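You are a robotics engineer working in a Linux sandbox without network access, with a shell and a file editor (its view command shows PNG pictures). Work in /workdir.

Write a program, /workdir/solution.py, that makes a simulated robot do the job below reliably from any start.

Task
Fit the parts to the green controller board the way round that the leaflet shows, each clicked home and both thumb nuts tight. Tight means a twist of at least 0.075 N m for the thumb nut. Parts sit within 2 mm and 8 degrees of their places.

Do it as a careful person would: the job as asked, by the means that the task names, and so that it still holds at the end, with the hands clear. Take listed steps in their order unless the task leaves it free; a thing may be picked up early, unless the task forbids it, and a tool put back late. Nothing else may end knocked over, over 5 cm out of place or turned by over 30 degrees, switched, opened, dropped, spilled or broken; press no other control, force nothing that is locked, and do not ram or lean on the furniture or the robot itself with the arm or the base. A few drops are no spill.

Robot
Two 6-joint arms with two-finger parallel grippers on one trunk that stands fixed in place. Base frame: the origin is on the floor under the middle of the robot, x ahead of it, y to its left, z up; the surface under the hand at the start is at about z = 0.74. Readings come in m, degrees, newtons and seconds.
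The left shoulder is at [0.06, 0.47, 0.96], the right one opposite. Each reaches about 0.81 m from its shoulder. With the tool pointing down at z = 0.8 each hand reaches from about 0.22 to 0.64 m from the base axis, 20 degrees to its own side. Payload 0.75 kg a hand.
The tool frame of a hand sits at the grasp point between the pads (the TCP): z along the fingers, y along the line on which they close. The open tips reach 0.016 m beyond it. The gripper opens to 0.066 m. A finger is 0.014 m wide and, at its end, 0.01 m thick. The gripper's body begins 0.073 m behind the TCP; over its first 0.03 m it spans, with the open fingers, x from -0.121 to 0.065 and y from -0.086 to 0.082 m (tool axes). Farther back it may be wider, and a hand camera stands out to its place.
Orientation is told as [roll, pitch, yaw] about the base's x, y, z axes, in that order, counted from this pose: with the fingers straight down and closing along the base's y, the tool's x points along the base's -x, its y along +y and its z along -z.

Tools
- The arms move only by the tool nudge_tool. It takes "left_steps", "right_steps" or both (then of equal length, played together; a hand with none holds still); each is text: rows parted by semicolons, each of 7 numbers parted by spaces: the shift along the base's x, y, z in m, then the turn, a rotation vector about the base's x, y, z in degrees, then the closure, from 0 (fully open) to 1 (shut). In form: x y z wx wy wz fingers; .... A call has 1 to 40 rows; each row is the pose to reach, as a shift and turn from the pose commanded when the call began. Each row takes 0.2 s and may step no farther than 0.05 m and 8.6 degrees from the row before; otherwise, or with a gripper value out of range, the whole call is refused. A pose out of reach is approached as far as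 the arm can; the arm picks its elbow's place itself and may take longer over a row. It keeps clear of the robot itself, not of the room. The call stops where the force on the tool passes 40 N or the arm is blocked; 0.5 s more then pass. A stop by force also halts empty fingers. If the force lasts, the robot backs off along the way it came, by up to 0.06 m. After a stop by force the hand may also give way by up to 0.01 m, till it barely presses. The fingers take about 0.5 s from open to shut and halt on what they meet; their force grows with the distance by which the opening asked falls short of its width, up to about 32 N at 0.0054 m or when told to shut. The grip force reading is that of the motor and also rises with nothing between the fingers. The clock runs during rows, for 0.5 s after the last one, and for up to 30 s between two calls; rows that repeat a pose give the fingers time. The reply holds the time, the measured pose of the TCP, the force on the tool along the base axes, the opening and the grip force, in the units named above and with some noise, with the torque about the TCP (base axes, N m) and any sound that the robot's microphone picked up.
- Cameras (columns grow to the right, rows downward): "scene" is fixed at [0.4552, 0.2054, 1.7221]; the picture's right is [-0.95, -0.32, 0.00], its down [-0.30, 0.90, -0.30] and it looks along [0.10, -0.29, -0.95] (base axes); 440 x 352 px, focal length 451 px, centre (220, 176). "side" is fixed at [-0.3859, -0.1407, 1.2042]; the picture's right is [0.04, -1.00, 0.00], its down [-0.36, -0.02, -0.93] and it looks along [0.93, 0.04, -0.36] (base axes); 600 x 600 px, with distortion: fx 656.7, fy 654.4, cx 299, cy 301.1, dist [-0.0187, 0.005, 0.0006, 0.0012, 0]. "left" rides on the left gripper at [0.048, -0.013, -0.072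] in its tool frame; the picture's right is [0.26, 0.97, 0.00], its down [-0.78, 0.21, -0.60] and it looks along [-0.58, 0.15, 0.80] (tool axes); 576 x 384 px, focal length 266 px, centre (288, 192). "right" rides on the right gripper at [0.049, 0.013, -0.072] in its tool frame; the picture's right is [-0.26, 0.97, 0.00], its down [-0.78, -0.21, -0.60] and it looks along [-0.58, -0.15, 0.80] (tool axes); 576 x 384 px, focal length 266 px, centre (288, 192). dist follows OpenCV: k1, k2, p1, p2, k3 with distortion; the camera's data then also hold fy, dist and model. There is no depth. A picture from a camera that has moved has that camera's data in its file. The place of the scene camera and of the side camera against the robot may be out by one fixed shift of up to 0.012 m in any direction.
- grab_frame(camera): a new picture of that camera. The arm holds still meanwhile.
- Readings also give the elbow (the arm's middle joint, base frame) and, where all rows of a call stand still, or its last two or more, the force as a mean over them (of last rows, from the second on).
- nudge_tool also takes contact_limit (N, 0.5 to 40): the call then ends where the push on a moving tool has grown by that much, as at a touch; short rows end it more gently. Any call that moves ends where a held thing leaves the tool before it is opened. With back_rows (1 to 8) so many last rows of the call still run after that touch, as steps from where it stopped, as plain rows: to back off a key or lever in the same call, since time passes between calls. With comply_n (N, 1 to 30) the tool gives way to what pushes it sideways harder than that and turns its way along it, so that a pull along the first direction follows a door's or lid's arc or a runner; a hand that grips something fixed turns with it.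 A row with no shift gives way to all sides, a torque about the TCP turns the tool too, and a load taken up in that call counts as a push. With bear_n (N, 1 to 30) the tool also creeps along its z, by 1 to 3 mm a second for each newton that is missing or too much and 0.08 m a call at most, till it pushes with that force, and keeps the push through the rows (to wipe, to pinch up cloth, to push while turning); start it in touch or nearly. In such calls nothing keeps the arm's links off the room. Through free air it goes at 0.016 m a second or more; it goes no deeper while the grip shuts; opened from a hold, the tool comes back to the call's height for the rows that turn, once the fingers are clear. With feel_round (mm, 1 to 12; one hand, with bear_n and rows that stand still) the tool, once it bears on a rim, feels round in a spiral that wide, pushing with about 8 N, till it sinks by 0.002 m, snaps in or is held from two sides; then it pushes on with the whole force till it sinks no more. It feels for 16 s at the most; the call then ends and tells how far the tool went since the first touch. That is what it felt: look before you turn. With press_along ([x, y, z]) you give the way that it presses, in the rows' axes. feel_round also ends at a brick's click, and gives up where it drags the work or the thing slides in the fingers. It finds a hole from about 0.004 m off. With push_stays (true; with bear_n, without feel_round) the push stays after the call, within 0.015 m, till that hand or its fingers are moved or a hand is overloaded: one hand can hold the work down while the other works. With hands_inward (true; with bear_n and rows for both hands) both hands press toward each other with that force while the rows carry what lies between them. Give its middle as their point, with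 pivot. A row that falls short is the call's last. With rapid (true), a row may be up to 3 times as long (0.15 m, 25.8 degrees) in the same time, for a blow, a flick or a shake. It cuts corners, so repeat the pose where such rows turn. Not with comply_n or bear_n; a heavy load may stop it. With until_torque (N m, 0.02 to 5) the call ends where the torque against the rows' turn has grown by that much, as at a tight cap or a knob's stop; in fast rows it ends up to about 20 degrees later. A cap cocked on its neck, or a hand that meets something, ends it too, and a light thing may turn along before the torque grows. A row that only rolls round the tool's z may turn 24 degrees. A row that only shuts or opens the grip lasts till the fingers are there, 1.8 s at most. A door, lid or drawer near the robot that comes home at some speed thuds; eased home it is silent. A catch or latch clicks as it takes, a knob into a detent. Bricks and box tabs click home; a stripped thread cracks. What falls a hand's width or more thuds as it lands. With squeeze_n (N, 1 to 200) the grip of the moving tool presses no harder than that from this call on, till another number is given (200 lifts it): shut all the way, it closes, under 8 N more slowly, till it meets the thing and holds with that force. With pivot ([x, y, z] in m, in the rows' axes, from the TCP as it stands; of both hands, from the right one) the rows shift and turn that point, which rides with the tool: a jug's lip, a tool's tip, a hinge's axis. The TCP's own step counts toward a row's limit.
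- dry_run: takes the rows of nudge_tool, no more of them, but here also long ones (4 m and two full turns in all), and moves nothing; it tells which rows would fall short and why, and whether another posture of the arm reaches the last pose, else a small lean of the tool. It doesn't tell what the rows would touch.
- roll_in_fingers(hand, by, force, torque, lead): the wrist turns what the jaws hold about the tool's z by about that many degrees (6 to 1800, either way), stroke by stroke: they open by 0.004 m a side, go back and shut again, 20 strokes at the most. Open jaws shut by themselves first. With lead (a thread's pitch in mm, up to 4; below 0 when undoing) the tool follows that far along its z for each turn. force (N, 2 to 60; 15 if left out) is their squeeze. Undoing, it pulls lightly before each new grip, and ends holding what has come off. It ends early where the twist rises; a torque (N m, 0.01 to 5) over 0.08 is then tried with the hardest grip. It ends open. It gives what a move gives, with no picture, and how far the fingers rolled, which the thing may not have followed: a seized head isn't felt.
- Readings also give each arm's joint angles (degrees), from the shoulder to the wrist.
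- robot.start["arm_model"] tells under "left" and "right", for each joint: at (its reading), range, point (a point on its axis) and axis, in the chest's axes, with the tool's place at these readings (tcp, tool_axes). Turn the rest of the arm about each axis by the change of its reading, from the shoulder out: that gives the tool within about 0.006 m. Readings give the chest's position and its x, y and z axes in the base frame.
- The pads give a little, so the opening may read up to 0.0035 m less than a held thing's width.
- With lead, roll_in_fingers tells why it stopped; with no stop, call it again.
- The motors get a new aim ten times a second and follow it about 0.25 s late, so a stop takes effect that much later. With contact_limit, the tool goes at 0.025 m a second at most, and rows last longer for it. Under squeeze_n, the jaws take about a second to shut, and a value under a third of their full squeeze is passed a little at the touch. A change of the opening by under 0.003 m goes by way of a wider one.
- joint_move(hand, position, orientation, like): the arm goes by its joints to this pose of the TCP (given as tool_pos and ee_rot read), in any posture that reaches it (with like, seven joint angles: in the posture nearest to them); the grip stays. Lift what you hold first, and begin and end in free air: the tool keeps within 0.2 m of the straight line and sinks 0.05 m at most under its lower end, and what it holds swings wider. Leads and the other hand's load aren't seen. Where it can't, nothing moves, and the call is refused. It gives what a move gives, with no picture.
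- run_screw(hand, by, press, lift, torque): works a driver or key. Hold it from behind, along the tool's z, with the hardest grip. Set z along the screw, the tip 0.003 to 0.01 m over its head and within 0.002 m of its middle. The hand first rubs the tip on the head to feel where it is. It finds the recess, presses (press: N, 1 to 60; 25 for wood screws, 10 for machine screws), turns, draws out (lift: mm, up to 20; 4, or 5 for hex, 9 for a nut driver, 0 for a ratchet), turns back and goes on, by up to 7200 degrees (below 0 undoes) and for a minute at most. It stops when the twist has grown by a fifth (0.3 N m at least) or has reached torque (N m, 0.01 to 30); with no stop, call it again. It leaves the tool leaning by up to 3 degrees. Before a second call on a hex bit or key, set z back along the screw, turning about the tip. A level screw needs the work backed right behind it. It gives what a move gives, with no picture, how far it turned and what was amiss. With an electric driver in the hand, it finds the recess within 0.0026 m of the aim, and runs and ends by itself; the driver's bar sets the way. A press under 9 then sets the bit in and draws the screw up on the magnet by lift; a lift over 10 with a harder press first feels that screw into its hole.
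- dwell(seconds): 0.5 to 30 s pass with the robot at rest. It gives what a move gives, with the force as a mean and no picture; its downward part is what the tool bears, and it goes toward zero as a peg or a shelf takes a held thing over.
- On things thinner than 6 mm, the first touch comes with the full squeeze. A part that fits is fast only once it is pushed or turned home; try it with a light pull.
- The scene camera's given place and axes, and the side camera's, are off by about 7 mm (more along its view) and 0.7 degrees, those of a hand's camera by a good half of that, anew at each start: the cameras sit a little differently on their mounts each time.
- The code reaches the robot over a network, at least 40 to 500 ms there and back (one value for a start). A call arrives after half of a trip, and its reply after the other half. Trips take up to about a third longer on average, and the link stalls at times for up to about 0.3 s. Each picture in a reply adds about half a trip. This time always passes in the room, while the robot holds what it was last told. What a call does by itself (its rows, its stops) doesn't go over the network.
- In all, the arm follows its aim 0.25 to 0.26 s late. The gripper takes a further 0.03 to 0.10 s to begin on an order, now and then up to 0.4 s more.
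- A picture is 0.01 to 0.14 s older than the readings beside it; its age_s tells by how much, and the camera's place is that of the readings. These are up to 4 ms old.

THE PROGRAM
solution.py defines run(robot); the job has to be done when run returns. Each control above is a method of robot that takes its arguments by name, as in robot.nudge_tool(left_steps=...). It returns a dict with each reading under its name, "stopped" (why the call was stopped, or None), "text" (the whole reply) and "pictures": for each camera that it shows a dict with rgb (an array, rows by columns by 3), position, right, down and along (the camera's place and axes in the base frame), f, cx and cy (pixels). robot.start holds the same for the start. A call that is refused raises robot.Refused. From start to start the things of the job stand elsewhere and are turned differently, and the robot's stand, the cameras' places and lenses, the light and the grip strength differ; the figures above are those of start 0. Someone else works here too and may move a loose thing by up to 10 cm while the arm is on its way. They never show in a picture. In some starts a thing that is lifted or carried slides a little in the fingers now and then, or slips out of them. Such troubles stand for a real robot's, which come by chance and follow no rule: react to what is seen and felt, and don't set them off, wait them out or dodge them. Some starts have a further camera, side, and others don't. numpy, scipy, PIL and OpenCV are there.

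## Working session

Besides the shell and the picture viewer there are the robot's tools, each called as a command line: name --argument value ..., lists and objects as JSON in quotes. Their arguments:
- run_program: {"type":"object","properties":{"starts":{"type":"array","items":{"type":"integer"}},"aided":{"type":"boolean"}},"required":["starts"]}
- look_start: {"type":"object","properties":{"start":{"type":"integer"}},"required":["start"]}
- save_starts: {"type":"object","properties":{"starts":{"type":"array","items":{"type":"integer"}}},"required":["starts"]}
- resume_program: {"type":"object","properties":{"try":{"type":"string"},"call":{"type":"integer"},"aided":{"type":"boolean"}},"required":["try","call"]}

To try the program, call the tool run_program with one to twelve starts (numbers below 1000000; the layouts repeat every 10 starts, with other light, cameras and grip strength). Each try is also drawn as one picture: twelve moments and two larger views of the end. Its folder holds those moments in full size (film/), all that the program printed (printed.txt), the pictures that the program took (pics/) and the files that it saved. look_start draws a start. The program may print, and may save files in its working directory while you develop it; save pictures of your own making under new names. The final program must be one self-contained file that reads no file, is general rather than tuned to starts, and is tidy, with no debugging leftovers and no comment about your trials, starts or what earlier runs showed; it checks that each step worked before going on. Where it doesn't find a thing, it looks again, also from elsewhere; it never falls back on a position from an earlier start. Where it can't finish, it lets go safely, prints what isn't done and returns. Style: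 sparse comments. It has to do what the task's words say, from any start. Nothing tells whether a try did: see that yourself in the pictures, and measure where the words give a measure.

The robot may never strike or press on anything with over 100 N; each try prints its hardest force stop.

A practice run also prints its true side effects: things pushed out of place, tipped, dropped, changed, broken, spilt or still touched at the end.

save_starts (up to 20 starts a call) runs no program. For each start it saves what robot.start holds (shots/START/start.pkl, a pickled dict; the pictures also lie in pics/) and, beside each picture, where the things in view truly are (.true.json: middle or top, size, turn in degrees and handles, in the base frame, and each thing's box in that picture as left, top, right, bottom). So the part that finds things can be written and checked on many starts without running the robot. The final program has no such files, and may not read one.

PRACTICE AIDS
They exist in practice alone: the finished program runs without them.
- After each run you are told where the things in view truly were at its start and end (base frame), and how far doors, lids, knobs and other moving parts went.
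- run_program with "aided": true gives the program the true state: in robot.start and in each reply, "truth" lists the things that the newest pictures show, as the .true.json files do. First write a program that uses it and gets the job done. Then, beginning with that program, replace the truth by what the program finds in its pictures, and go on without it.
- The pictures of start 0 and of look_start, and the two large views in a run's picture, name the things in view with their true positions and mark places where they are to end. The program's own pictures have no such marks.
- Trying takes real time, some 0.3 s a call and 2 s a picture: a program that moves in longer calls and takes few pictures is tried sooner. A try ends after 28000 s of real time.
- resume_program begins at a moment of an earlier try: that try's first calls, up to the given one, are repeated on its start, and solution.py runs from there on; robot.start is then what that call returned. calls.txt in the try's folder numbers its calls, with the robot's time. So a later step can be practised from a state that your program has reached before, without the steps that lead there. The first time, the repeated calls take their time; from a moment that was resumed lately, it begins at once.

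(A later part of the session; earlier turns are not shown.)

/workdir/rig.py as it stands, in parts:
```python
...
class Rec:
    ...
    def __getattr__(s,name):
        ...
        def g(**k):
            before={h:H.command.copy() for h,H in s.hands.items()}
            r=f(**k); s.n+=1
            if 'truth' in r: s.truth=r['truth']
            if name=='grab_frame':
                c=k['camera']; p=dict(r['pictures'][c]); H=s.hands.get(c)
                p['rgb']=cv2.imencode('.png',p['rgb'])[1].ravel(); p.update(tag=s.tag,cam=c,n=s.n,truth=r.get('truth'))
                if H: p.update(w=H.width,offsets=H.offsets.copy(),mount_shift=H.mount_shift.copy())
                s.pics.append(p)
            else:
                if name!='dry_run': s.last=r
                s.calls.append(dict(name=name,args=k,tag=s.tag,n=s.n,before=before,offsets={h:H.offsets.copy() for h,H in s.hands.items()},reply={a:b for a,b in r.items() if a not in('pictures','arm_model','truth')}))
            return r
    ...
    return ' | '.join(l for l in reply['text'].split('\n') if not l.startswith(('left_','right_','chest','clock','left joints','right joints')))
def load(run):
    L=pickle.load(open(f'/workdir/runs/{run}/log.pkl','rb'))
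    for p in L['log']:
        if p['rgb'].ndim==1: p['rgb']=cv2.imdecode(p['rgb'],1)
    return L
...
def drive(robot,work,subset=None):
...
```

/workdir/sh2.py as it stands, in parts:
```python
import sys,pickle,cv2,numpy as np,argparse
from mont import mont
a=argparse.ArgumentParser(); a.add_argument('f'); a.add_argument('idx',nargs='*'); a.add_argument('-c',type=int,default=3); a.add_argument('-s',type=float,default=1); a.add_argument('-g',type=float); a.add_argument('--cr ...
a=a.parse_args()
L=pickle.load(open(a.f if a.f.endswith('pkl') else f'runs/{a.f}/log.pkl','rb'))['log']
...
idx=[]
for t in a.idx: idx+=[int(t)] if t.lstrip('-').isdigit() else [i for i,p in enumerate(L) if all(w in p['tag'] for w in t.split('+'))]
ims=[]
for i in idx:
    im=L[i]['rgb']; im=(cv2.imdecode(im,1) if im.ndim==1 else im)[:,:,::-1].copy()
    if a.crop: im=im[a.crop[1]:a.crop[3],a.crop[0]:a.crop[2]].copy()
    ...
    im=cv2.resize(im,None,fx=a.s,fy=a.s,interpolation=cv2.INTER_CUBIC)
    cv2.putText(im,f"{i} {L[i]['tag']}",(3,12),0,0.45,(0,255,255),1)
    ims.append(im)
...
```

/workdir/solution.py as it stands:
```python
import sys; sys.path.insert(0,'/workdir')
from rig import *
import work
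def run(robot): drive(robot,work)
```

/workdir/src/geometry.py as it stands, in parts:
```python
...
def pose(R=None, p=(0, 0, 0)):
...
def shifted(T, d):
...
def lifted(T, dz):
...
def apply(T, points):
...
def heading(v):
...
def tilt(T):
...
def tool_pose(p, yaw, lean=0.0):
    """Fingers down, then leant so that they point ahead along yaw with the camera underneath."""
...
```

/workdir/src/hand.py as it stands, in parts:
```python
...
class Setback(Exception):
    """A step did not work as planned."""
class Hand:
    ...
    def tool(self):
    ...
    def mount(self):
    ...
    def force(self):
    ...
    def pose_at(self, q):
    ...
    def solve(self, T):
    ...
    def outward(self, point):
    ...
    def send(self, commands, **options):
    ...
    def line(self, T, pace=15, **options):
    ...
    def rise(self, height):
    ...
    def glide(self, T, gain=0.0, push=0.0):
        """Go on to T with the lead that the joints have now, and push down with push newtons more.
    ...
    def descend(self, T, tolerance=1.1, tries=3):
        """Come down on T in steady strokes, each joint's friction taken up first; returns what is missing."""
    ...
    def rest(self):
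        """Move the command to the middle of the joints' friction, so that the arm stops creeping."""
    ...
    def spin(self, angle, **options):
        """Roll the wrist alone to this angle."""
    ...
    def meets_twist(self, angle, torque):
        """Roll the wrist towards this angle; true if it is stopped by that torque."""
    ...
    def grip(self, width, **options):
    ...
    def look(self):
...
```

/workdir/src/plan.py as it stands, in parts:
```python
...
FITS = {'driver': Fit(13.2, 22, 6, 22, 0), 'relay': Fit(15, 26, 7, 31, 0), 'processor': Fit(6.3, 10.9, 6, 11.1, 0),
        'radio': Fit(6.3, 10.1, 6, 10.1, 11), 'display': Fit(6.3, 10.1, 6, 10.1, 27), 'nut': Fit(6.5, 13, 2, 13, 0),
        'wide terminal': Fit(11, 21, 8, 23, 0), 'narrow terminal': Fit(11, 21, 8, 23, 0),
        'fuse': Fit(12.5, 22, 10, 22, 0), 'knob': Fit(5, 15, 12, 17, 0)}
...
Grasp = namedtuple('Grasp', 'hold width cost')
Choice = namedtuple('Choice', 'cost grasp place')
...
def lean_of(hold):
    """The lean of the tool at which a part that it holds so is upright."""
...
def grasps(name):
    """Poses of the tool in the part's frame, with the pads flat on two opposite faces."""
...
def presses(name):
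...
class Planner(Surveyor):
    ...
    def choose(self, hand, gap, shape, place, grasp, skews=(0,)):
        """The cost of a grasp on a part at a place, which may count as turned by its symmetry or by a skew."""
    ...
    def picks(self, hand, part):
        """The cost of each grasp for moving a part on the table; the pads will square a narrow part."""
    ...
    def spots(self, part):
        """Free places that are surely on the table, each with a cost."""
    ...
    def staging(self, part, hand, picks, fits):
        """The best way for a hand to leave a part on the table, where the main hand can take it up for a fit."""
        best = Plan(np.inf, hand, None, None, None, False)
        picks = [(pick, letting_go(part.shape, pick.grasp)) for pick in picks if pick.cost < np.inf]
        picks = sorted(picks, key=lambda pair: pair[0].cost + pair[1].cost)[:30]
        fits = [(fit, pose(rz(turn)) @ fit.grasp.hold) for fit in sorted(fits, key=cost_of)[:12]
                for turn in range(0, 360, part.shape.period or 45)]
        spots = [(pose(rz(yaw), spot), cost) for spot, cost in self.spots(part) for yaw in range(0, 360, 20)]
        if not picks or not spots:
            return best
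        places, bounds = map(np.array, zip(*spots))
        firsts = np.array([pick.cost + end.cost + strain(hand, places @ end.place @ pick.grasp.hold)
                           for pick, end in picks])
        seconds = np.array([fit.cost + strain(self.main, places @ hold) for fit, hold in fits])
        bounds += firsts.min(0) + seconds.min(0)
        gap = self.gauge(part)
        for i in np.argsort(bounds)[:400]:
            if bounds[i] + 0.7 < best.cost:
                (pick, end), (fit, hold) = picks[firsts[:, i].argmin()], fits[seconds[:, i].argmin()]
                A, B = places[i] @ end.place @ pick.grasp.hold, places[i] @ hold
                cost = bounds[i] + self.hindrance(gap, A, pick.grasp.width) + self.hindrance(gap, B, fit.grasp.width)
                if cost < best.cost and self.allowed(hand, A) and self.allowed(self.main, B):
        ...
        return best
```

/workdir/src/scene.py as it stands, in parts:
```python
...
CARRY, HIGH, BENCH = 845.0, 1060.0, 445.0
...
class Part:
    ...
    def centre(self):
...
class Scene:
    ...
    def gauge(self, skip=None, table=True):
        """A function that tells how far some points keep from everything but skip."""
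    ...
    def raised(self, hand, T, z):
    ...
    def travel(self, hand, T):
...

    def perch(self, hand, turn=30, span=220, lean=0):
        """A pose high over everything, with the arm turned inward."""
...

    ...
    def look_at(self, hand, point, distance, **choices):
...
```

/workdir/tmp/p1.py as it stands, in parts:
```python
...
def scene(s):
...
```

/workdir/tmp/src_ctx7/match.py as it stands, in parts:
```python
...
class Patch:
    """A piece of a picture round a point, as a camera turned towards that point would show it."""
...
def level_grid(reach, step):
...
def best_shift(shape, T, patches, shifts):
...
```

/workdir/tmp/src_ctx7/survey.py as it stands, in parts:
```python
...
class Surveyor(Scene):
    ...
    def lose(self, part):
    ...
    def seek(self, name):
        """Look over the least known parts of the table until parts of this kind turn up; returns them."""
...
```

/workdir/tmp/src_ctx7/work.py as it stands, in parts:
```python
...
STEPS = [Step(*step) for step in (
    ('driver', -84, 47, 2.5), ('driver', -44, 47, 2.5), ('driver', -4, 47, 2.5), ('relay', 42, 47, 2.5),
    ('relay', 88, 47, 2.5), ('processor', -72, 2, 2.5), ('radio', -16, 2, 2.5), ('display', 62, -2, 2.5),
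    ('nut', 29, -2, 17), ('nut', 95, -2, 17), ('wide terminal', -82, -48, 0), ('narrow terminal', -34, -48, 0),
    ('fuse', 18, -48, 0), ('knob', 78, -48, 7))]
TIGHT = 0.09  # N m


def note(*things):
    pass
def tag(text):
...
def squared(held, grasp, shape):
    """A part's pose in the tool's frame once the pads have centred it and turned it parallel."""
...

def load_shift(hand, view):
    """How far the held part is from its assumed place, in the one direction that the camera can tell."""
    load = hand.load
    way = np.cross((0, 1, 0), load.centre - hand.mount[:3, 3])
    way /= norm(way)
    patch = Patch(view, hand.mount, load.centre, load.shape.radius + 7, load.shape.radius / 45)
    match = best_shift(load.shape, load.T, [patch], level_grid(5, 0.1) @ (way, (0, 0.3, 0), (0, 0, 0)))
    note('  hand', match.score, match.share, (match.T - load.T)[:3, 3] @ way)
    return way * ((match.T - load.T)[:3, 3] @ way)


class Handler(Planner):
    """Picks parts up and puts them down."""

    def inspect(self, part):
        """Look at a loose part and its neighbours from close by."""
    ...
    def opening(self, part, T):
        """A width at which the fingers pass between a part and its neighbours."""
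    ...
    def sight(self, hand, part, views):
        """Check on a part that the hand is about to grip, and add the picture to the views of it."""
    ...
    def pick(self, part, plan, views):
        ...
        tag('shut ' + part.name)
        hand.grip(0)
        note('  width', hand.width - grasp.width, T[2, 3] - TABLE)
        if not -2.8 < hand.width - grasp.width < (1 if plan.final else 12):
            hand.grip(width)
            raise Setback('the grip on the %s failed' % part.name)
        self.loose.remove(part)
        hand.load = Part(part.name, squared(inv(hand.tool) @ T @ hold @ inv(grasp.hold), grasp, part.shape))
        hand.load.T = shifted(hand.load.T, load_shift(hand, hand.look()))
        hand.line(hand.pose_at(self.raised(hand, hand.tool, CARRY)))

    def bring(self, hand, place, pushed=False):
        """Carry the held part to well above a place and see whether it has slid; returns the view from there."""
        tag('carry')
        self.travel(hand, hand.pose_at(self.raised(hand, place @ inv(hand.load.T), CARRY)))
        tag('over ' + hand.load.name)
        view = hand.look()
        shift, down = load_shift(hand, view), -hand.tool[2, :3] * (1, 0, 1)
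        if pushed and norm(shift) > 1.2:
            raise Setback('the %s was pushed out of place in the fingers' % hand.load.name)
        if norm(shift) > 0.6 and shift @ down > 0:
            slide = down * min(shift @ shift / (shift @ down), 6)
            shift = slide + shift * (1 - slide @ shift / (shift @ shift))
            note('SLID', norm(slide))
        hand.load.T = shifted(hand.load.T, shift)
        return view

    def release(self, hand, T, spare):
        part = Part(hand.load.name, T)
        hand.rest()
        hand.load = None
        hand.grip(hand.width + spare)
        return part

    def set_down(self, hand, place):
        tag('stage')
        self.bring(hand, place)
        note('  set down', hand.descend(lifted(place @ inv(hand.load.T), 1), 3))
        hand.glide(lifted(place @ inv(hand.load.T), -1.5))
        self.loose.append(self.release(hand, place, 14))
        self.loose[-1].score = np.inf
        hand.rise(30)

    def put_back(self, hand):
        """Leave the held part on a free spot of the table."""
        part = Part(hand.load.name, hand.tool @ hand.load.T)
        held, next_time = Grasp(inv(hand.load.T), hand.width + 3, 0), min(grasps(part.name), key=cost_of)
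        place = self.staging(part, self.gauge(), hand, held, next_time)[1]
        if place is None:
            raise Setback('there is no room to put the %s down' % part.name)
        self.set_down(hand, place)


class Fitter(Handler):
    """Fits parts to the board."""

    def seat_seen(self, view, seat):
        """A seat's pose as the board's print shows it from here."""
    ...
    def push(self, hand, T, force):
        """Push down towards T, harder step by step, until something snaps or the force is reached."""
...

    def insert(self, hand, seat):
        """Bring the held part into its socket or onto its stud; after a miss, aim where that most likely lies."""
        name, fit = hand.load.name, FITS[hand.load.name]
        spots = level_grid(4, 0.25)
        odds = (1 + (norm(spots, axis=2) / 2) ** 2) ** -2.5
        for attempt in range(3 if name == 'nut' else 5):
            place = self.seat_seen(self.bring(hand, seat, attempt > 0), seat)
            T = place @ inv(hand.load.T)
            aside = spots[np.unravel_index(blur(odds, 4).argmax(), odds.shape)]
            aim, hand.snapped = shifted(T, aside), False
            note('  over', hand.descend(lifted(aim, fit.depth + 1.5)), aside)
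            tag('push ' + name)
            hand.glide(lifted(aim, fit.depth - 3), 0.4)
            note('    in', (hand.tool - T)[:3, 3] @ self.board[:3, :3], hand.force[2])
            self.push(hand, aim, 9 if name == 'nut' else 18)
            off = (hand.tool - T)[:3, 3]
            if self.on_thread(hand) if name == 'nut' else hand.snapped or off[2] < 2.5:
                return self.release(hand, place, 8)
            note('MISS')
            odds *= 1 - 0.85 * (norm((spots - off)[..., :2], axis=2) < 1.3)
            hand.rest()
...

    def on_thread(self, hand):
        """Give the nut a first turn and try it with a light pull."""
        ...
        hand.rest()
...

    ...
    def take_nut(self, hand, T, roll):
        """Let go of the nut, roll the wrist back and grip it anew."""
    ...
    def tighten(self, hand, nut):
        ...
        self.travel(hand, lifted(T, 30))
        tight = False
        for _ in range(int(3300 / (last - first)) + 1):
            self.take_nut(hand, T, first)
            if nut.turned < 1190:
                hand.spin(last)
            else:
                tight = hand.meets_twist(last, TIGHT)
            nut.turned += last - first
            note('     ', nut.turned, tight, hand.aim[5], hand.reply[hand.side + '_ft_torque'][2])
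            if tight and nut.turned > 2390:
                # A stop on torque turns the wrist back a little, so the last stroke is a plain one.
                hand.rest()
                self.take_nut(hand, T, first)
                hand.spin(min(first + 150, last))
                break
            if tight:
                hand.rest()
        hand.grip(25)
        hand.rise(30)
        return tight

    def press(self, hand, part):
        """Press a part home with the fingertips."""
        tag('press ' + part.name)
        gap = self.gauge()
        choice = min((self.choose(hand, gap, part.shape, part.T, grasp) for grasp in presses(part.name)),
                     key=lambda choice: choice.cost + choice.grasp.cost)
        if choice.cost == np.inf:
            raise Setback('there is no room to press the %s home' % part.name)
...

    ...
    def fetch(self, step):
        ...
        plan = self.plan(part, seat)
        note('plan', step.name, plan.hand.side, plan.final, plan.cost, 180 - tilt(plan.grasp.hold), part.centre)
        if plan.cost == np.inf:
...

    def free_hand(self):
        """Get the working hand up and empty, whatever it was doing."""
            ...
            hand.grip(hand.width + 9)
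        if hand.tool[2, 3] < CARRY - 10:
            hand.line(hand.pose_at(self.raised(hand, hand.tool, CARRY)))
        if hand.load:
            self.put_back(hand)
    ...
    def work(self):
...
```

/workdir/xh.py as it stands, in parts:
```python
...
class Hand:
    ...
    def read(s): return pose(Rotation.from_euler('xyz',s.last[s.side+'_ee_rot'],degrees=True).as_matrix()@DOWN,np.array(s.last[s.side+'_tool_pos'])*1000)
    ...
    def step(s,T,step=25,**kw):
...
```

```bash
cd /workdir; python - <<'E'
def sub(f,a,b):
    s=open(f).read(); assert s.count(a)==1,(f,a,s.count(a)); open(f,'w').write(s.replace(a,b))
def cut(f,a,b,new):
    s=open(f).read(); i=s.index(a); j=s.index(b,i); open(f,'w').write(s[:i]+new+s[j:])
w='src/work.py'
sub(w,"TIGHT = 0.09  # N m\n","TIGHT = 0.09  # N m\nTHREAD = 2000  # a nut can't be down before it has turned this far\nASIDE = [(0, 0), (-1.7, 0), (1.7, 0), (0, -1.2), (0, 1.2)]\n")
cut(w,"def load_shift(","class Handler",'''def load_shift(hand, view):
    """How far the held part is from its assumed place, in the one direction that the camera can tell, or None."""
    load = hand.load
    way = np.cross((0, 1, 0), load.centre - hand.mount[:3, 3])
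    way /= norm(way)
    patch = Patch(view, hand.mount, load.centre, load.shape.radius + 7, load.shape.radius / 45)
    match = best_shift(load.shape, load.T, [patch], level_grid(5, 0.1) @ (way, (0, 0.3, 0), (0, 0, 0)))
    shift = (match.T - load.T)[:3, 3] @ way
    note('  hand', match.score, match.share, shift)
    return shift * way if match.share > 0.22 and abs(shift) < 4.8 else None


''')
cut(w,"        hand.grip(0)\n        note('  width'","    def release(",'''        hand.grip(0)
        note('  width', hand.width - grasp.width, T[2, 3] - TABLE, heading((inv(part.T) @ plan.start)[:3, 0]))
        hand.load = Part(part.name, squared(inv(hand.tool) @ T @ hold @ inv(grasp.hold), grasp, part.shape))
        shift = load_shift(hand, hand.look())
        square = -2.8 < hand.width - grasp.width < 0.1 and shift is not None and norm(shift) < 3
        if not (hand.width > grasp.width / 2 if part.fallen else square):
            part.T, hand.load = part.T @ hold @ inv(grasp.hold), None
            hand.grip(width)
            raise Setback('the grip on the %s failed' % part.name)
        self.loose.remove(part)
        hand.load.T = shifted(hand.load.T, shift if square else (0, 0, 0))
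        self.lift(hand)

    def bring(self, hand, place, most=np.inf):
        """Carry the held part to well above a place and see how far it has slid; returns the view from there."""
        tag('carry')
        self.travel(hand, hand.pose_at(self.raised(hand, place @ inv(hand.load.T), CARRY)))
        tag('over ' + hand.load.name)
        view = hand.look()
        shift, down = load_shift(hand, view), -hand.tool[2, :3] * (1, 0, 1)
        if (np.inf if shift is None else norm(shift)) > most:
            raise Setback('the %s is out of place in the fingers' % hand.load.name)
        if shift is None:
            return view
        if norm(shift) > 0.6 and shift @ down > 0:
            slide = down * min(shift @ shift / (shift @ down), 6)
            shift = slide + shift * (1 - slide @ shift / (shift @ shift))
            note('SLID', norm(slide))
        hand.load.T = shifted(hand.load.T, shift)
        return view

''')
cut(w,"    def set_down(","class Fitter",'''    def set_down(self, hand, place):
        tag('stage')
        self.bring(hand, place)
        note('  set down', hand.descend(lifted(place @ inv(hand.load.T), 1), 3))
        hand.glide(lifted(place @ inv(hand.load.T), -1.5))
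        part = self.release(hand, place, 14)
        part.score = np.inf
        self.loose.append(part)
        if part.fallen:
            self.lose(part)
        hand.rise(30)

    def put_back(self, hand):
        """Leave the held part on a free spot of the table."""
        part = Part(hand.load.name, hand.tool @ hand.load.T)
        held = Choice(0, Grasp(inv(hand.load.T), hand.width + 3, 0), part.T)
        plan = self.staging(part, hand, [held], [Choice(grasp.cost, grasp, None) for grasp in grasps(part.name)])
        if plan.cost == np.inf:
            raise Setback('there is no room to put the %s down' % part.name)
        self.set_down(hand, plan.goal)


''')
cut(w,"    def insert(","    def on_thread",'''    def insert(self, hand, seat):
        """Bring the held part into its socket or onto its stud; after a miss, aim a little aside."""
        name, fit = hand.load.name, FITS[hand.load.name]
        for aside in ASIDE:
            place = self.seat_seen(self.bring(hand, seat, 1.2 if any(aside) else 5), seat)
            T = place @ inv(hand.load.T)
            aim, hand.snapped = shifted(T, rz(heading(T[:3, 1]) - 90)[:, :2] @ aside), False
            note('  over', hand.descend(lifted(aim, fit.depth + 1.5)), aside)
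            tag('push ' + name)
            hand.glide(lifted(aim, fit.depth - 3), 0.4)
            note('    in', (hand.tool - T)[:3, 3] @ self.board[:3, :3], hand.force[2])
            self.push(hand, aim, 9 if name == 'nut' else 18)
            if self.on_thread(hand) if name == 'nut' else hand.snapped or (hand.tool - T)[2, 3] < 2.5:
                return self.release(hand, place, 8)
            note('MISS')
            hand.rest()
            hand.line(lifted(aim, 30))
        raise Setback('the %s did not go in' % name)

''')
cut(w,"        tight = False\n","    def press(",'''        tight = False
        for _ in range(int(3300 / (last - first)) + 2):
            self.take_nut(hand, T, first)
            if tight:
                # A stop on torque turns the wrist back a little, so the last stroke is a plain one.
                hand.spin(min(first + 45, last))
                break
            if nut.turned + last - first < THREAD:
                hand.spin(last)
            elif hand.meets_twist(last, TIGHT):
                tight = nut.turned > THREAD and hand.aim[5] - first < 60
                hand.rest()
            nut.turned += hand.aim[5] - first
            note('     ', nut.turned, tight, hand.aim[5], hand.reply[hand.side + '_ft_torque'][2])
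        hand.grip(25)
        hand.rise(30)
        return tight

''')
sub(w,"""        gap = self.gauge()
        choice = min((self.choose(hand, gap, part.shape, part.T, grasp) for grasp in presses(part.name)),
                     key=lambda choice: choice.cost + choice.grasp.cost)
""","""        gap = self.gauge(part)
        choice = min((self.choose(hand, gap, part.shape, part.T, grasp) for grasp in presses(part.name)), key=cost_of)
""")
sub(w,"plan.cost, 180 - tilt(plan.grasp.hold), part.centre)","plan.cost, plan.grasp and lean_of(plan.grasp.hold), part.centre)")
sub(w,"""        if hand.tool[2, 3] < CARRY - 10:
            hand.line(hand.pose_at(self.raised(hand, hand.tool, CARRY)))
        if hand.load:""","""        self.lift(hand)
        if hand.load:""")
sub('src/scene.py',"""    def perch(self""","""    def lift(self, hand):
        if hand.tool[2, 3] < CARRY - 10:
            hand.line(hand.pose_at(self.raised(hand, hand.tool, CARRY)))

    def perch(self""")
# rig: pictures in files of their own
sub('rig.py',"p['rgb']=cv2.imencode('.png',p['rgb'])[1].ravel(); p.update","os.makedirs('own',exist_ok=True); p['file']=os.path.abspath('own/%d.png'%s.n); cv2.imwrite(p['file'],p.pop('rgb')); p.update")
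sub('rig.py',"import sys,pickle","import os,sys,pickle")
sub('rig.py',"        if p['rgb'].ndim==1: p['rgb']=cv2.imdecode(p['rgb'],1)","        if 'file' in p: p['rgb']=cv2.imread(f'/workdir/runs/{run}/own/%d.png'%p['n']) if pictures else None\n        elif p['rgb'].ndim==1: p['rgb']=cv2.imdecode(p['rgb'],1)")
sub('rig.py',"def load(run):","def load(run,pictures=True):")
sub('sh2.py',"    im=L[i]['rgb'];","    im=cv2.imread(f'runs/{a.f}/own/%d.png'%L[i]['n']) if 'file' in L[i] else L[i]['rgb'];")
sub('sh2.py',"idx+=[int(t)] if","idx+=[i for i,p in enumerate(L) if p['n']==int(t[1:])] if t[0]=='n' and t[1:].isdigit() else [int(t)] if")
sub('sh2.py',"""f"{i} {L[i]['tag']}",(3""","""f"{i} n{L[i]['n']} {L[i]['tag']}",(3""")
E
python - <<'E'
import sys; sys.path.insert(0,'/workdir/tmp')
from p1 import *
# where does raised() move a near-beam pose?
S=scene(3); p=[p for p in S.loose if p.name=='relay' and p.centre[0]<250][0]; print(p.centre,heading(p.T[:3,0]))
h=S.main
for c in sorted(S.picks(h,p),key=cost_of)[:14]:
    T=c.place@c.grasp.hold
    print('%.1f'%c.cost,round(lean_of(c.grasp.hold)),c.grasp.width,h.solve(T).round(),[h.pose_at(S.raised(h,T,z))[:3,3].round() for z in (CARRY,930)])
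E
```

```text
[ 193.   -320.    755.27] -32.0
2.7 -36 13.1 [ 20.  22. 142.  38.  48.  18.] [array([ 198., -323.,  845.]), array([ 198., -323.,  930.])]
4.7 -30 13.1 [ 26.  19. 141.  31.  46.  21.] [array([ 198., -322.,  845.]), array([ 198., -322.,  930.])]
6.2 54 13.100000000000001 [  13.   33.  134.   39.   64. -170.] [array([ 197., -322.,  845.]), array([ 197., -322.,  930.])]
12.5 -24 13.1 [ 31.  17. 141.  24.  43.  22.] [array([ 198., -321.,  845.]), array([ 198., -321.,  930.])]
14.8 48 13.100000000000001 [  23.   31.  130.   28.   65. -168.] [array([ 196., -321.,  845.]), array([ 196., -321.,  930.])]
inf 3 13.1 [ 51.   7. 153.  -9.  20.  91.] [array([ 195., -321.,  845.]), array([ 195., -321.,  930.])]
inf -48 13.1 [ 14.  30. 136.  39.  58.  12.] [array([ 199., -324.,  845.]), array([ 199., -324.,  930.])]
inf -42 13.1 [ 17.  26. 139.  39.  53.  14.] [array([ 199., -323.,  845.]), array([ 199., -323.,  930.])]
inf -18 13.1 [ 31.  12. 148.  31.  32.  35.] [array([ 197., -323.,  845.]), array([ 197., -323.,  930.])]
inf -12 13.1 [ 36.   9. 150.  25.  27.  45.] [array([ 197., -322.,  845.]), array([ 197., -322.,  930.])]
inf -6 13.1 [ 42.   8. 151.  15.  23.  60.] [array([ 196., -322.,  845.]), array([ 196., -322.,  930.])]
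inf 0 13.1 [ 48.   7. 152.   0.  21.  80.] [array([ 195., -322.,  845.]), array([ 195., -322.,  930.])]
inf 6 13.1 [ 54.   7. 153. -17.  21. 102.] [array([ 195., -321.,  845.]), array([ 195., -321.,  930.])]
inf 12 13.1 [ 60.   7. 153. -32.  23. 122.] [array([ 194., -321.,  845.]), array([ 194., -321.,  930.])]
```

```bash
cd /workdir; cat > tmp/exp1.py <<'E'
import sys,os; sys.path.insert(0,'/workdir')
from rig import *
import work
from work import *
START=int(os.getcwd().split('start')[-1])
def skews(S,step):
    i=STEPS.index(step)
    if i not in (3,5,7): return
    h=S.main
    for wide in ((False,True) if i!=7 else (False,)):
      for k,sk in enumerate((10,20,30,40)):
        try:
            S.free_hand()
            part=min(S.seek(step.name),key=lambda p:norm(p.centre-SHOULDER[h.side])); views=S.inspect(part)
            gs=[g for g in grasps(part.name) if (g.width>27)==wide or i==7]
            c=min((S.choose(h,S.gauge(part),part.shape,part.T,g,(-sk,sk)) for g in gs),key=cost_of)
            if c.cost==np.inf: work.note('no',step.name,wide,sk); continue
            hold=inv(part.T)@c.place@c.grasp.hold; w=S.opening(part,part.T@hold); h.grip(w); S.travel(h,lifted(part.T@hold,35))
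            T=S.sight(h,part,views); e=h.descend(T@hold,1.4); ws=[]
            h.grip(0); ws.append(h.width-c.grasp.width); h.send([h.command]*8); ws.append(h.width-c.grasp.width)
            for _ in range(2):
                h.grip(h.width+7); h.grip(0); ws.append(h.width-c.grasp.width)
            work.tag('skew'); h.look(); work.note('SKEW',step.name,c.grasp.width,sk,lean_of(c.grasp.hold),np.array(ws))
            h.grip(w); part.T=c.place; h.rise(30)
        except Setback as e: work.note('SETBACK',e)
rng=np.random.default_rng(START)
def drops(S,step):
    work.note('STEP',STEPS.index(step),step.name)
    try:
        S.free_hand(); seat=S.board@pose(None,step[1:])
        plan,part=min(((S.plan(p,seat),p) for p in S.loose if p.name==step.name),key=lambda c:c[0].cost)
        if plan.cost>12 or plan.hand is not S.main: return
        views=S.inspect(part); plan=S.plan(part,seat); h=plan.hand
        if h is not S.main: return
        S.pick(part,plan,views)
        if (STEPS.index(step)+START//10)%2:
            p=apply(S.board,(rng.uniform(-95,95),rng.uniform(-55,45),0))
        else:
            sp=[s for s,c in S.spots(part) if c<0.8 and norm((s-SHOULDER[h.side])[:2])<560]; p=sp[rng.integers(len(sp))]
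        T=tool_pose((*p[:2],CARRY),heading(h.outward(p)),rng.uniform(0,35))@pose(rz(rng.uniform(-90,90)))
        S.travel(h,T); h.load=None; h.grip(OPEN); h.send([h.command]*8)
        for k,(d,sp) in enumerate(((240,(-30,0,30)),(170,(90,120,60)),(170,(-90,-120,-60)))):
            work.tag('drop %s %d'%(step.name,k)); S.look_at(h,np.r_[p[:2],755],d,spins=sp)
        work.note('DROP',step.name,p); S.robot_drops.append((step.name,p))
    except (Setback,ValueError) as e: work.note('SETBACK',e)
work.Fitter.robot_drops=[]
def run(robot):
    if START in (53,): return drive(robot,work,[3,4,5])
    if START in (50,58): return drive(robot,work,[5])
    seen=set()
    f=skews if START==54 else drops
    def fit(S,step):
        if step not in seen: seen.add(step); f(S,step)
    work.Fitter.fit=fit; work.Fitter.done=lambda S,step: step in seen
    drive(robot,work)
E
cp tmp/exp1.py solution.py
```

```text
(no output)
```

run_program --starts '[53,50,58,54,57,67,59,69]' --aided true

```text
start 53: the program ran to its end; ended at 436 s after 278 calls; force stops 0; side effects: none; picture: runs/030_start53/film.png
truly, at the start (base frame, m): driver module middle [0.516, 0.002, 0.751], turned -172.0 degrees; driver module middle [0.365, -0.158, 0.751], turned 116.0 degrees; driver module middle [0.51, 0.122, 0.751], turned -176.0 degrees; plug-in relay middle [0.31, -0.084, 0.755], turned -23.0 degrees; plug-in relay middle [0.193, -0.32, 0.755], turned -32.0 degrees; processor module middle [0.651, -0.075, 0.747], turned 86.0 degrees; radio module middle [0.274, -0.293, 0.751], turned -55.0 degrees; wide terminal block middle [0.345, -0.254, 0.751], turned -11.0 degrees; narrow terminal block middle [0.303, -0.171, 0.751], turned 22.0 degrees; cartridge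 fuse middle [0.262, -0.16, 0.751], turned 163.0 degrees; display module middle [0.421, -0.071, 0.748], turned -129.0 degrees; thumb nut middle [0.252, -0.26, 0.746], turned -27.0 degrees; thumb nut middle [0.397, -0.027, 0.746], turned -155.0 degrees; push-on knob middle [0.21, -0.13, 0.748], turned -39.0 degrees; controller leaflet middle [0.563, -0.387, 0.873], turned -144.0 degrees; mailer leaflet middle [0.204, -0.809, 0.873], turned -135.0 degrees
truly, at the end (base frame, m): driver module middle [0.516, 0.002, 0.751], turned -172.0 degrees; driver module middle [0.365, -0.158, 0.751], turned 116.0 degrees; driver module middle [0.51, 0.122, 0.751], turned -176.0 degrees; plug-in relay middle [0.481, -0.254, 0.78], turned -135.0 degrees; plug-in relay middle [0.449, -0.287, 0.78], turned -135.0 degrees; processor module middle [0.531, -0.141, 0.772], turned -135.0 degrees; radio module middle [0.274, -0.293, 0.751], turned -55.0 degrees; wide terminal block middle [0.345, -0.254, 0.751], turned -11.0 degrees; narrow terminal block middle [0.303, -0.171, 0.751], turned 22.0 degrees; cartridge fuse middle [0.262, -0.16, 0.751], turned 163.0 degrees; display module middle [0.421, -0.071, 0.748], turned -129.0 degrees; thumb nut middle [0.252, -0.26, 0.746], turned -27.0 degrees; thumb nut middle [0.397, -0.027, 0.746], turned -155.0 degrees; push-on knob middle [0.21, -0.13, 0.748], turned -39.0 degrees; controller leaflet middle [0.563, -0.387, 0.873], turned -144.0 degrees
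Not done: driver at (-84, 47), driver at (-44, 47), driver at (-4, 47), radio at (-16, 2), display at (62, -2), nut at (29, -2), nut at (95, -2), wide terminal at (-82, -48), narrow terminal at (-34, -48), fuse at (18, -48), knob at (78, -48).

start 50: the program ran to its end; ended at 374 s after 160 calls; force stops 0; side effects: none; picture: runs/030_start50/film.png
truly, at the start (base frame, m): driver module middle [0.571, -0.091, 0.751], turned 170.0 degrees; driver module middle [0.4, -0.215, 0.751], turned 17.0 degrees; driver module middle [0.532, 0.009, 0.751], turned 62.0 degrees; plug-in relay middle [0.337, -0.103, 0.755], turned 34.0 degrees; plug-in relay middle [0.285, -0.196, 0.755], turned -133.0 degrees; processor module middle [0.626, 0.021, 0.747], turned 58.0 degrees; radio module middle [0.453, -0.097, 0.751], turned -53.0 degrees; wide terminal block middle [0.386, -0.139, 0.751], turned -17.0 degrees; narrow terminal block middle [0.412, -0.175, 0.751], turned -173.0 degrees; cartridge fuse middle [0.582, -0.01, 0.751], turned -142.0 degrees; display module middle [0.348, -0.352, 0.748], turned 67.0 degrees; thumb nut middle [0.561, 0.048, 0.746], turned 69.0 degrees; thumb nut middle [0.396, -0.019, 0.746], turned 129.0 degrees; push-on knob middle [0.405, -0.068, 0.748], turned -83.0 degrees
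truly, at the end (base frame, m): driver module middle [0.571, -0.091, 0.751], turned 170.0 degrees; driver module middle [0.4, -0.215, 0.751], turned 17.0 degrees; driver module middle [0.532, 0.009, 0.751], turned 62.0 degrees; plug-in relay middle [0.337, -0.103, 0.755], turned 34.0 degrees; plug-in relay middle [0.285, -0.196, 0.755], turned -133.0 degrees; processor module middle [0.566, -0.177, 0.771], turned -135.0 degrees; radio module middle [0.453, -0.097, 0.751], turned -53.0 degrees; wide terminal block middle [0.386, -0.139, 0.751], turned -17.0 degrees; narrow terminal block middle [0.412, -0.175, 0.751], turned -173.0 degrees; cartridge fuse middle [0.582, -0.01, 0.751], turned -142.0 degrees; display module middle [0.348, -0.352, 0.748], turned 67.0 degrees; thumb nut middle [0.561, 0.048, 0.746], turned 69.0 degrees; thumb nut middle [0.396, -0.019, 0.746], turned 129.0 degrees; push-on knob middle [0.405, -0.068, 0.748], turned -83.0 degrees; brown mailer left back ear middle [0.087, -0.558, 0.741], turned to 0.0 degrees (shut 90.0, open 0.0); brown mailer left lid wing middle [0.133, -0.616, 0.741], turned to 0.0 degrees (shut 90.0, open 0.0)
truly, parts that move: brown mailer left inner wall turns from 90 (shut) to 0 (open) degrees: -0 at the start, -0 to -0 on the way, -0 at the end; brown mailer left back ear turns from 90 (shut) to 0 (open) degrees: 0 at the start, 0 to 0 on the way, 0 at the end; brown mailer left lid wing turns from 90 (shut) to 0 (open) degrees: 0 at the start, 0 to 0 on the way, 0 at the end
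Not done: driver at (-84, 47), driver at (-44, 47), driver at (-4, 47), relay at (42, 47), relay at (88, 47), radio at (-16, 2), display at (62, -2), nut at (29, -2), nut at (95, -2), wide terminal at (-82, -48), narrow terminal at (-34, -48), fuse at (18, -48), knob at (78, -48).

start 58: the program ran to its end; ended at 257 s after 116 calls; force stops 0; side effects: none; picture: runs/030_start58/film.png
truly, at the start (base frame, m): driver module middle [0.608, -0.099, 0.751], turned -154.0 degrees; driver module middle [0.559, -0.029, 0.751], turned -14.0 degrees; driver module middle [0.641, -0.06, 0.751], turned 7.0 degrees; plug-in relay middle [0.405, -0.357, 0.755], turned 133.0 degrees; plug-in relay middle [0.449, -0.08, 0.755], turned -23.0 degrees; processor module middle [0.663, -0.128, 0.747], turned -22.0 degrees; radio module middle [0.523, 0.111, 0.751], turned 130.0 degrees; wide terminal block middle [0.441, 0.006, 0.751], turned 0.0 degrees; narrow terminal block middle [0.575, 0.016, 0.751], turned -25.0 degrees; cartridge fuse middle [0.49, -0.069, 0.751], turned -74.0 degrees; display module middle [0.317, -0.153, 0.748], turned -67.0 degrees; thumb nut middle [0.326, -0.049, 0.746], turned 143.0 degrees; thumb nut middle [0.347, -0.086, 0.746], turned -63.0 degrees; push-on knob middle [0.376, -0.218, 0.748], turned -8.0 degrees; controller leaflet middle [0.593, -0.444, 0.873], turned -151.0 degrees
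truly, at the end (base frame, m): driver module middle [0.608, -0.099, 0.751], turned -154.0 degrees; driver module middle [0.559, -0.029, 0.751], turned -14.0 degrees; driver module middle [0.641, -0.06, 0.751], turned 7.0 degrees; plug-in relay middle [0.405, -0.357, 0.755], turned 133.0 degrees; plug-in relay middle [0.449, -0.08, 0.755], turned -23.0 degrees; processor module middle [0.566, -0.177, 0.772], turned -136.0 degrees; radio module middle [0.523, 0.111, 0.751], turned 130.0 degrees; wide terminal block middle [0.441, 0.006, 0.751], turned 0.0 degrees; narrow terminal block middle [0.575, 0.016, 0.751], turned -25.0 degrees; cartridge fuse middle [0.49, -0.069, 0.751], turned -74.0 degrees; display module middle [0.317, -0.153, 0.748], turned -67.0 degrees; thumb nut middle [0.326, -0.049, 0.746], turned 143.0 degrees; thumb nut middle [0.347, -0.086, 0.746], turned -63.0 degrees; push-on knob middle [0.376, -0.218, 0.748], turned -8.0 degrees; controller leaflet middle [0.593, -0.444, 0.873], turned -151.0 degrees
truly, parts that move: brown mailer left lid wing turns from 90 (shut) to 0 (open) degrees: 0 at the start, 0 to 0 on the way, 0 at the end
Not done: driver at (-84, 47), driver at (-44, 47), driver at (-4, 47), relay at (42, 47), relay at (88, 47), radio at (-16, 2), display at (62, -2), nut at (29, -2), nut at (95, -2), wide terminal at (-82, -48), narrow terminal at (-34, -48), fuse at (18, -48), knob at (78, -48).

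start 54: the program ran to its end; ended at 902 s after 537 calls; force stops 0; side effects: none; picture: runs/030_start54/film.png
truly, at the start (base frame, m): driver module middle [0.318, 0.096, 0.751], turned -118.0 degrees; driver module middle [0.33, 0.391, 0.751], turned -133.0 degrees; driver module middle [0.319, 0.344, 0.751], turned -28.0 degrees; plug-in relay middle [0.53, -0.057, 0.755], turned 58.0 degrees; plug-in relay middle [0.298, 0.139, 0.755], turned -89.0 degrees; processor module middle [0.509, 0.485, 0.747], turned 77.0 degrees; radio module middle [0.388, 0.323, 0.751], turned -112.0 degrees; wide terminal block middle [0.421, 0.377, 0.751], turned 121.0 degrees; narrow terminal block middle [0.424, 0.449, 0.751], turned 81.0 degrees; cartridge fuse middle [0.406, 0.274, 0.751], turned -26.0 degrees; display module middle [0.382, 0.022, 0.748], turned -146.0 degrees; thumb nut middle [0.368, 0.156, 0.746], turned 97.0 degrees; thumb nut middle [0.361, 0.277, 0.746], turned 177.0 degrees; push-on knob middle [0.395, 0.113, 0.748], turned -9.0 degrees; brown mailer left inner wall middle [0.385, -0.264, 0.741], turned to -0.0 degrees (shut 90.0, open 0.0); brown mailer left wall top middle [0.385, -0.293, 0.741], turned to -0.0 degrees (shut 90.0, open 0.0)
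truly, at the end (base frame, m): driver module middle [0.318, 0.096, 0.751], turned -118.0 degrees; driver module middle [0.33, 0.391, 0.751], turned -133.0 degrees; driver module middle [0.319, 0.344, 0.751], turned -28.0 degrees; plug-in relay middle [0.53, -0.057, 0.755], turned 58.0 degrees; plug-in relay middle [0.295, 0.149, 0.755], turned -71.0 degrees; processor module middle [0.494, 0.484, 0.747], turned 147.0 degrees; radio module middle [0.388, 0.323, 0.751], turned -112.0 degrees; wide terminal block middle [0.421, 0.377, 0.751], turned 121.0 degrees; narrow terminal block middle [0.424, 0.449, 0.751], turned 81.0 degrees; cartridge fuse middle [0.406, 0.274, 0.751], turned -26.0 degrees; display module middle [0.335, -0.032, 0.748], turned -58.0 degrees; thumb nut middle [0.368, 0.156, 0.746], turned 97.0 degrees; thumb nut middle [0.361, 0.277, 0.746], turned 177.0 degrees; push-on knob middle [0.395, 0.113, 0.748], turned -9.0 degrees; brown mailer left front ear middle [0.314, -0.333, 0.741], turned to -0.0 degrees (shut 90.0, open 0.0); brown mailer front wall middle [0.312, -0.428, 0.741], turned to 0.0 degrees (shut 90.0, open 0.0)
truly, parts that move: brown mailer left inner wall turns from 90 (shut) to 0 (open) degrees: -0 at the start, -0 to -0 on the way, -0 at the end; brown mailer left wall top turns from 90 (shut) to 0 (open) degrees: -0 at the start, -0 to -0 on the way, -0 at the end; brown mailer left front ear turns from 90 (shut) to 0 (open) degrees: -0 at the start, -0 to -0 on the way, -0 at the end; brown mailer front wall turns from 90 (shut) to 0 (open) degrees: 0 at the start, 0 to 0 on the way, 0 at the end; brown mailer left outer wall turns from 90 (shut) to 0 (open) degrees: -0 at the start, -0 to -0 on the way, -0 at the end
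All parts are home and both nuts are tight.

start 57: the program ran to its end; ended at 788 s after 406 calls; force stops 0; side effects: none; picture: runs/030_start57/film.png
truly, at the start (base frame, m): driver module middle [0.335, 0.35, 0.751], turned -75.0 degrees; driver module middle [0.308, 0.491, 0.751], turned 144.0 degrees; driver module middle [0.306, 0.227, 0.751], turned -170.0 degrees; plug-in relay middle [0.367, 0.165, 0.755], turned -47.0 degrees; plug-in relay middle [0.379, 0.231, 0.755], turned -110.0 degrees; processor module middle [0.441, 0.432, 0.747], turned -24.0 degrees; radio module middle [0.347, 0.286, 0.751], turned -98.0 degrees; wide terminal block middle [0.422, 0.071, 0.751], turned 99.0 degrees; narrow terminal block middle [0.307, 0.186, 0.751], turned 85.0 degrees; cartridge fuse middle [0.363, 0.024, 0.751], turned -94.0 degrees; display module middle [0.531, 0.474, 0.748], turned -57.0 degrees; thumb nut middle [0.372, 0.339, 0.746], turned -3.0 degrees; thumb nut middle [0.467, -0.061, 0.746], turned -40.0 degrees; push-on knob middle [0.308, 0.115, 0.748], turned -8.0 degrees; brown mailer left inner wall middle [0.385, -0.264, 0.741], turned to -0.0 degrees (shut 90.0, open 0.0); brown mailer left wall top middle [0.385, -0.293, 0.741], turned to -0.0 degrees (shut 90.0, open 0.0)
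truly, at the end (base frame, m): driver module middle [0.379, 0.38, 0.751], turned -66.0 degrees; driver module middle [0.555, 0.386, 0.75], turned 63.0 degrees; driver module middle [0.522, 0.239, 0.769], turned 106.0 degrees; plug-in relay middle [0.295, 0.12, 0.746], turned -147.0 degrees; plug-in relay middle [0.505, 0.215, 0.774], turned 28.0 degrees; processor module middle [0.587, 0.441, 0.746], turned 12.0 degrees; radio module middle [0.556, 0.285, 0.771], turned 98.0 degrees; wide terminal block middle [0.436, 0.154, 0.747], turned 12.0 degrees; narrow terminal block middle [0.301, 0.335, 0.745], turned -78.0 degrees; cartridge fuse middle [0.533, 0.111, 0.773], turned -62.0 degrees; display module middle [0.513, 0.449, 0.748], turned -66.0 degrees; thumb nut middle [0.626, 0.152, 0.748], turned 175.0 degrees; thumb nut middle [0.434, 0.09, 0.749], turned -53.0 degrees; push-on knob middle [0.278, 0.087, 0.748], turned -61.0 degrees; brown mailer left front ear middle [0.314, -0.333, 0.741], turned to -0.0 degrees (shut 90.0, open 0.0); brown mailer front wall middle [0.312, -0.428, 0.741], turned to 0.0 degrees (shut 90.0, open 0.0)
truly, parts that move: brown mailer left inner wall turns from 90 (shut) to 0 (open) degrees: -0 at the start, -0 to -0 on the way, -0 at the end; brown mailer left wall top turns from 90 (shut) to 0 (open) degrees: -0 at the start, -0 to -0 on the way, -0 at the end; brown mailer left front ear turns from 90 (shut) to 0 (open) degrees: -0 at the start, -0 to -0 on the way, -0 at the end; brown mailer front wall turns from 90 (shut) to 0 (open) degrees: 0 at the start, 0 to 0 on the way, 0 at the end; brown mailer left outer wall turns from 90 (shut) to 0 (open) degrees: -0 at the start, -0 to -0 on the way, -0 at the end
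All parts are home and both nuts are tight.

start 67: the program ran to its end; ended at 684 s after 409 calls; force stops 0; side effects: none; picture: runs/030_start67/film.png
truly, at the start (base frame, m): driver module middle [0.335, 0.351, 0.751], turned -75.0 degrees; driver module middle [0.308, 0.491, 0.751], turned 144.0 degrees; driver module middle [0.306, 0.228, 0.751], turned -169.0 degrees; plug-in relay middle [0.367, 0.165, 0.755], turned -47.0 degrees; plug-in relay middle [0.379, 0.231, 0.755], turned -110.0 degrees; processor module middle [0.441, 0.433, 0.747], turned -24.0 degrees; radio module middle [0.347, 0.286, 0.751], turned -98.0 degrees; wide terminal block middle [0.422, 0.071, 0.751], turned 99.0 degrees; narrow terminal block middle [0.307, 0.186, 0.751], turned 85.0 degrees; cartridge fuse middle [0.363, 0.024, 0.751], turned -94.0 degrees; display module middle [0.53, 0.474, 0.748], turned -57.0 degrees; thumb nut middle [0.372, 0.34, 0.746], turned -3.0 degrees; thumb nut middle [0.467, -0.061, 0.746], turned -40.0 degrees; push-on knob middle [0.308, 0.115, 0.748], turned -8.0 degrees; brown mailer left inner wall middle [0.385, -0.263, 0.741], turned to -0.0 degrees (shut 90.0, open 0.0); controller leaflet middle [0.739, 0.301, 0.873], turned -93.0 degrees
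truly, at the end (base frame, m): driver module middle [0.637, 0.347, 0.751], turned 176.0 degrees; driver module middle [0.554, 0.191, 0.769], turned -163.0 degrees; driver module middle [0.274, 0.298, 0.751], turned 163.0 degrees; plug-in relay middle [0.509, 0.199, 0.772], turned -38.0 degrees; plug-in relay middle [0.33, 0.51, 0.755], turned -62.0 degrees; processor module middle [0.601, 0.124, 0.748], turned 104.0 degrees; radio module middle [0.57, 0.337, 0.751], turned -111.0 degrees; wide terminal block middle [0.488, 0.519, 0.747], turned 111.0 degrees; narrow terminal block middle [0.397, 0.194, 0.747], turned -24.0 degrees; cartridge fuse middle [0.462, 0.038, 0.746], turned -121.0 degrees; display module middle [0.492, 0.16, 0.771], turned -43.0 degrees; thumb nut middle [0.447, 0.385, 0.749], turned 84.0 degrees; thumb nut middle [0.467, -0.061, 0.746], turned -40.0 degrees; push-on knob middle [0.308, 0.115, 0.748], turned -8.0 degrees; brown mailer left front ear middle [0.314, -0.333, 0.741], turned to -0.0 degrees (shut 90.0, open 0.0); brown mailer front wall middle [0.313, -0.427, 0.741], turned to 0.0 degrees (shut 90.0, open 0.0)
truly, parts that move: brown mailer left inner wall turns from 90 (shut) to 0 (open) degrees: -0 at the start, -0 to -0 on the way, -0 at the end; brown mailer left wall top turns from 90 (shut) to 0 (open) degrees: -0 at the start, -0 to -0 on the way, -0 at the end; brown mailer left front ear turns from 90 (shut) to 0 (open) degrees: -0 at the start, -0 to -0 on the way, -0 at the end; brown mailer front wall turns from 90 (shut) to 0 (open) degrees: 0 at the start, 0 to 0 on the way, 0 at the end; brown mailer left outer wall turns from 90 (shut) to 0 (open) degrees: -0 at the start, -0 to -0 on the way, -0 at the end
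All parts are home and both nuts are tight.

start 59: the program ran to its end; ended at 624 s after 322 calls; force stops 0; side effects: ctl driver2 on the floor; picture: runs/030_start59/film.png
truly, at the start (base frame, m): driver module middle [0.552, 0.095, 0.751], turned 176.0 degrees; driver module middle [0.393, -0.105, 0.751], turned 28.0 degrees; driver module middle [0.407, -0.04, 0.751], turned 172.0 degrees; plug-in relay middle [0.37, -0.263, 0.755], turned -21.0 degrees; plug-in relay middle [0.564, -0.058, 0.755], turned -117.0 degrees; processor module middle [0.613, 0.089, 0.747], turned -128.0 degrees; radio module middle [0.309, -0.073, 0.751], turned 27.0 degrees; wide terminal block middle [0.406, -0.181, 0.751], turned -114.0 degrees; narrow terminal block middle [0.396, 0.018, 0.751], turned -106.0 degrees; cartridge fuse middle [0.324, -0.185, 0.751], turned -41.0 degrees; display module middle [0.513, 0.016, 0.748], turned 132.0 degrees; thumb nut middle [0.452, -0.328, 0.746], turned 53.0 degrees; thumb nut middle [0.44, -0.136, 0.746], turned -133.0 degrees; push-on knob middle [0.352, -0.306, 0.748], turned 166.0 degrees; controller leaflet middle [0.705, -0.347, 0.873], turned -138.0 degrees
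truly, at the end (base frame, m): driver module middle [0.552, 0.095, 0.751], turned 176.0 degrees; driver module middle [0.423, -0.04, 0.007], turned 71.0 degrees; driver module middle [0.601, -0.171, 0.77], turned -142.0 degrees; plug-in relay middle [0.397, -0.063, 0.754], turned -179.0 degrees; plug-in relay middle [0.564, -0.058, 0.755], turned -117.0 degrees; processor module middle [0.613, 0.089, 0.747], turned -128.0 degrees; radio module middle [0.469, -0.195, 0.769], turned -126.0 degrees; wide terminal block middle [0.514, -0.222, 0.77], turned -75.0 degrees; narrow terminal block middle [0.324, -0.081, 0.747], turned -137.0 degrees; cartridge fuse middle [0.63, -0.152, 0.768], turned -53.0 degrees; display module middle [0.512, 0.019, 0.748], turned 133.0 degrees; thumb nut middle [0.952, 0.026, 0.745], turned -146.0 degrees; thumb nut middle [0.569, -0.205, 0.77], turned -102.0 degrees; push-on knob middle [0.436, -0.143, 0.75], turned 145.0 degrees
All parts are home and both nuts are tight.

start 69: the program ran to its end; ended at 684 s after 320 calls; force stops 0; side effects: none; picture: runs/030_start69/film.png
truly, at the start (base frame, m): driver module middle [0.552, 0.095, 0.751], turned 176.0 degrees; driver module middle [0.393, -0.105, 0.751], turned 28.0 degrees; driver module middle [0.407, -0.04, 0.751], turned 172.0 degrees; plug-in relay middle [0.37, -0.263, 0.755], turned -21.0 degrees; plug-in relay middle [0.564, -0.058, 0.755], turned -117.0 degrees; processor module middle [0.613, 0.089, 0.747], turned -128.0 degrees; radio module middle [0.309, -0.073, 0.751], turned 27.0 degrees; wide terminal block middle [0.406, -0.181, 0.751], turned -114.0 degrees; narrow terminal block middle [0.396, 0.018, 0.751], turned -106.0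 degrees; cartridge fuse middle [0.324, -0.185, 0.751], turned -41.0 degrees; display module middle [0.513, 0.016, 0.748], turned 132.0 degrees; thumb nut middle [0.452, -0.328, 0.746], turned 53.0 degrees; thumb nut middle [0.441, -0.136, 0.746], turned -133.0 degrees; push-on knob middle [0.352, -0.306, 0.748], turned 166.0 degrees; controller leaflet middle [0.705, -0.347, 0.873], turned -138.0 degrees
truly, at the end (base frame, m): driver module middle [0.552, 0.095, 0.751], turned 176.0 degrees; driver module middle [0.506, -0.212, 0.769], turned -128.0 degrees; driver module middle [0.479, -0.006, 0.747], turned 137.0 degrees; plug-in relay middle [0.323, -0.104, 0.746], turned 124.0 degrees; plug-in relay middle [0.564, -0.058, 0.755], turned -117.0 degrees; processor module middle [0.613, 0.089, 0.747], turned -128.0 degrees; radio module middle [0.309, -0.073, 0.751], turned 27.0 degrees; wide terminal block middle [0.239, -0.134, 0.75], turned 138.0 degrees; narrow terminal block middle [0.775, -0.061, 0.747], turned 45.0 degrees; cartridge fuse middle [0.378, -0.213, 0.747], turned 169.0 degrees; display module middle [0.513, 0.016, 0.748], turned 132.0 degrees; thumb nut middle [0.411, -0.095, 0.746], turned -55.0 degrees; thumb nut middle [0.389, -0.12, 0.746], turned 96.0 degrees; push-on knob middle [0.608, -0.134, 0.779], turned 137.0 degrees; brown mailer left lid wing middle [0.168, -0.581, 0.741], turned to 0.0 degrees (shut 90.0, open 0.0); brown mailer lid middle [0.107, -0.641, 0.741], turned to -0.0 degrees (shut 90.0, open 0.0)
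truly, parts that move: brown mailer tuck flap turns from 90 (shut) to 0 (open) degrees: -0 at the start, -0 to -0 on the way, -0 at the end; brown mailer left lid wing turns from 90 (shut) to 0 (open) degrees: 0 at the start, 0 to 0 on the way, 0 at the end; brown mailer lid turns from 90 (shut) to 0 (open) degrees: -0 at the start, -0 to -0 on the way, -0 at the end
All parts are home and both nuts are tight.
```

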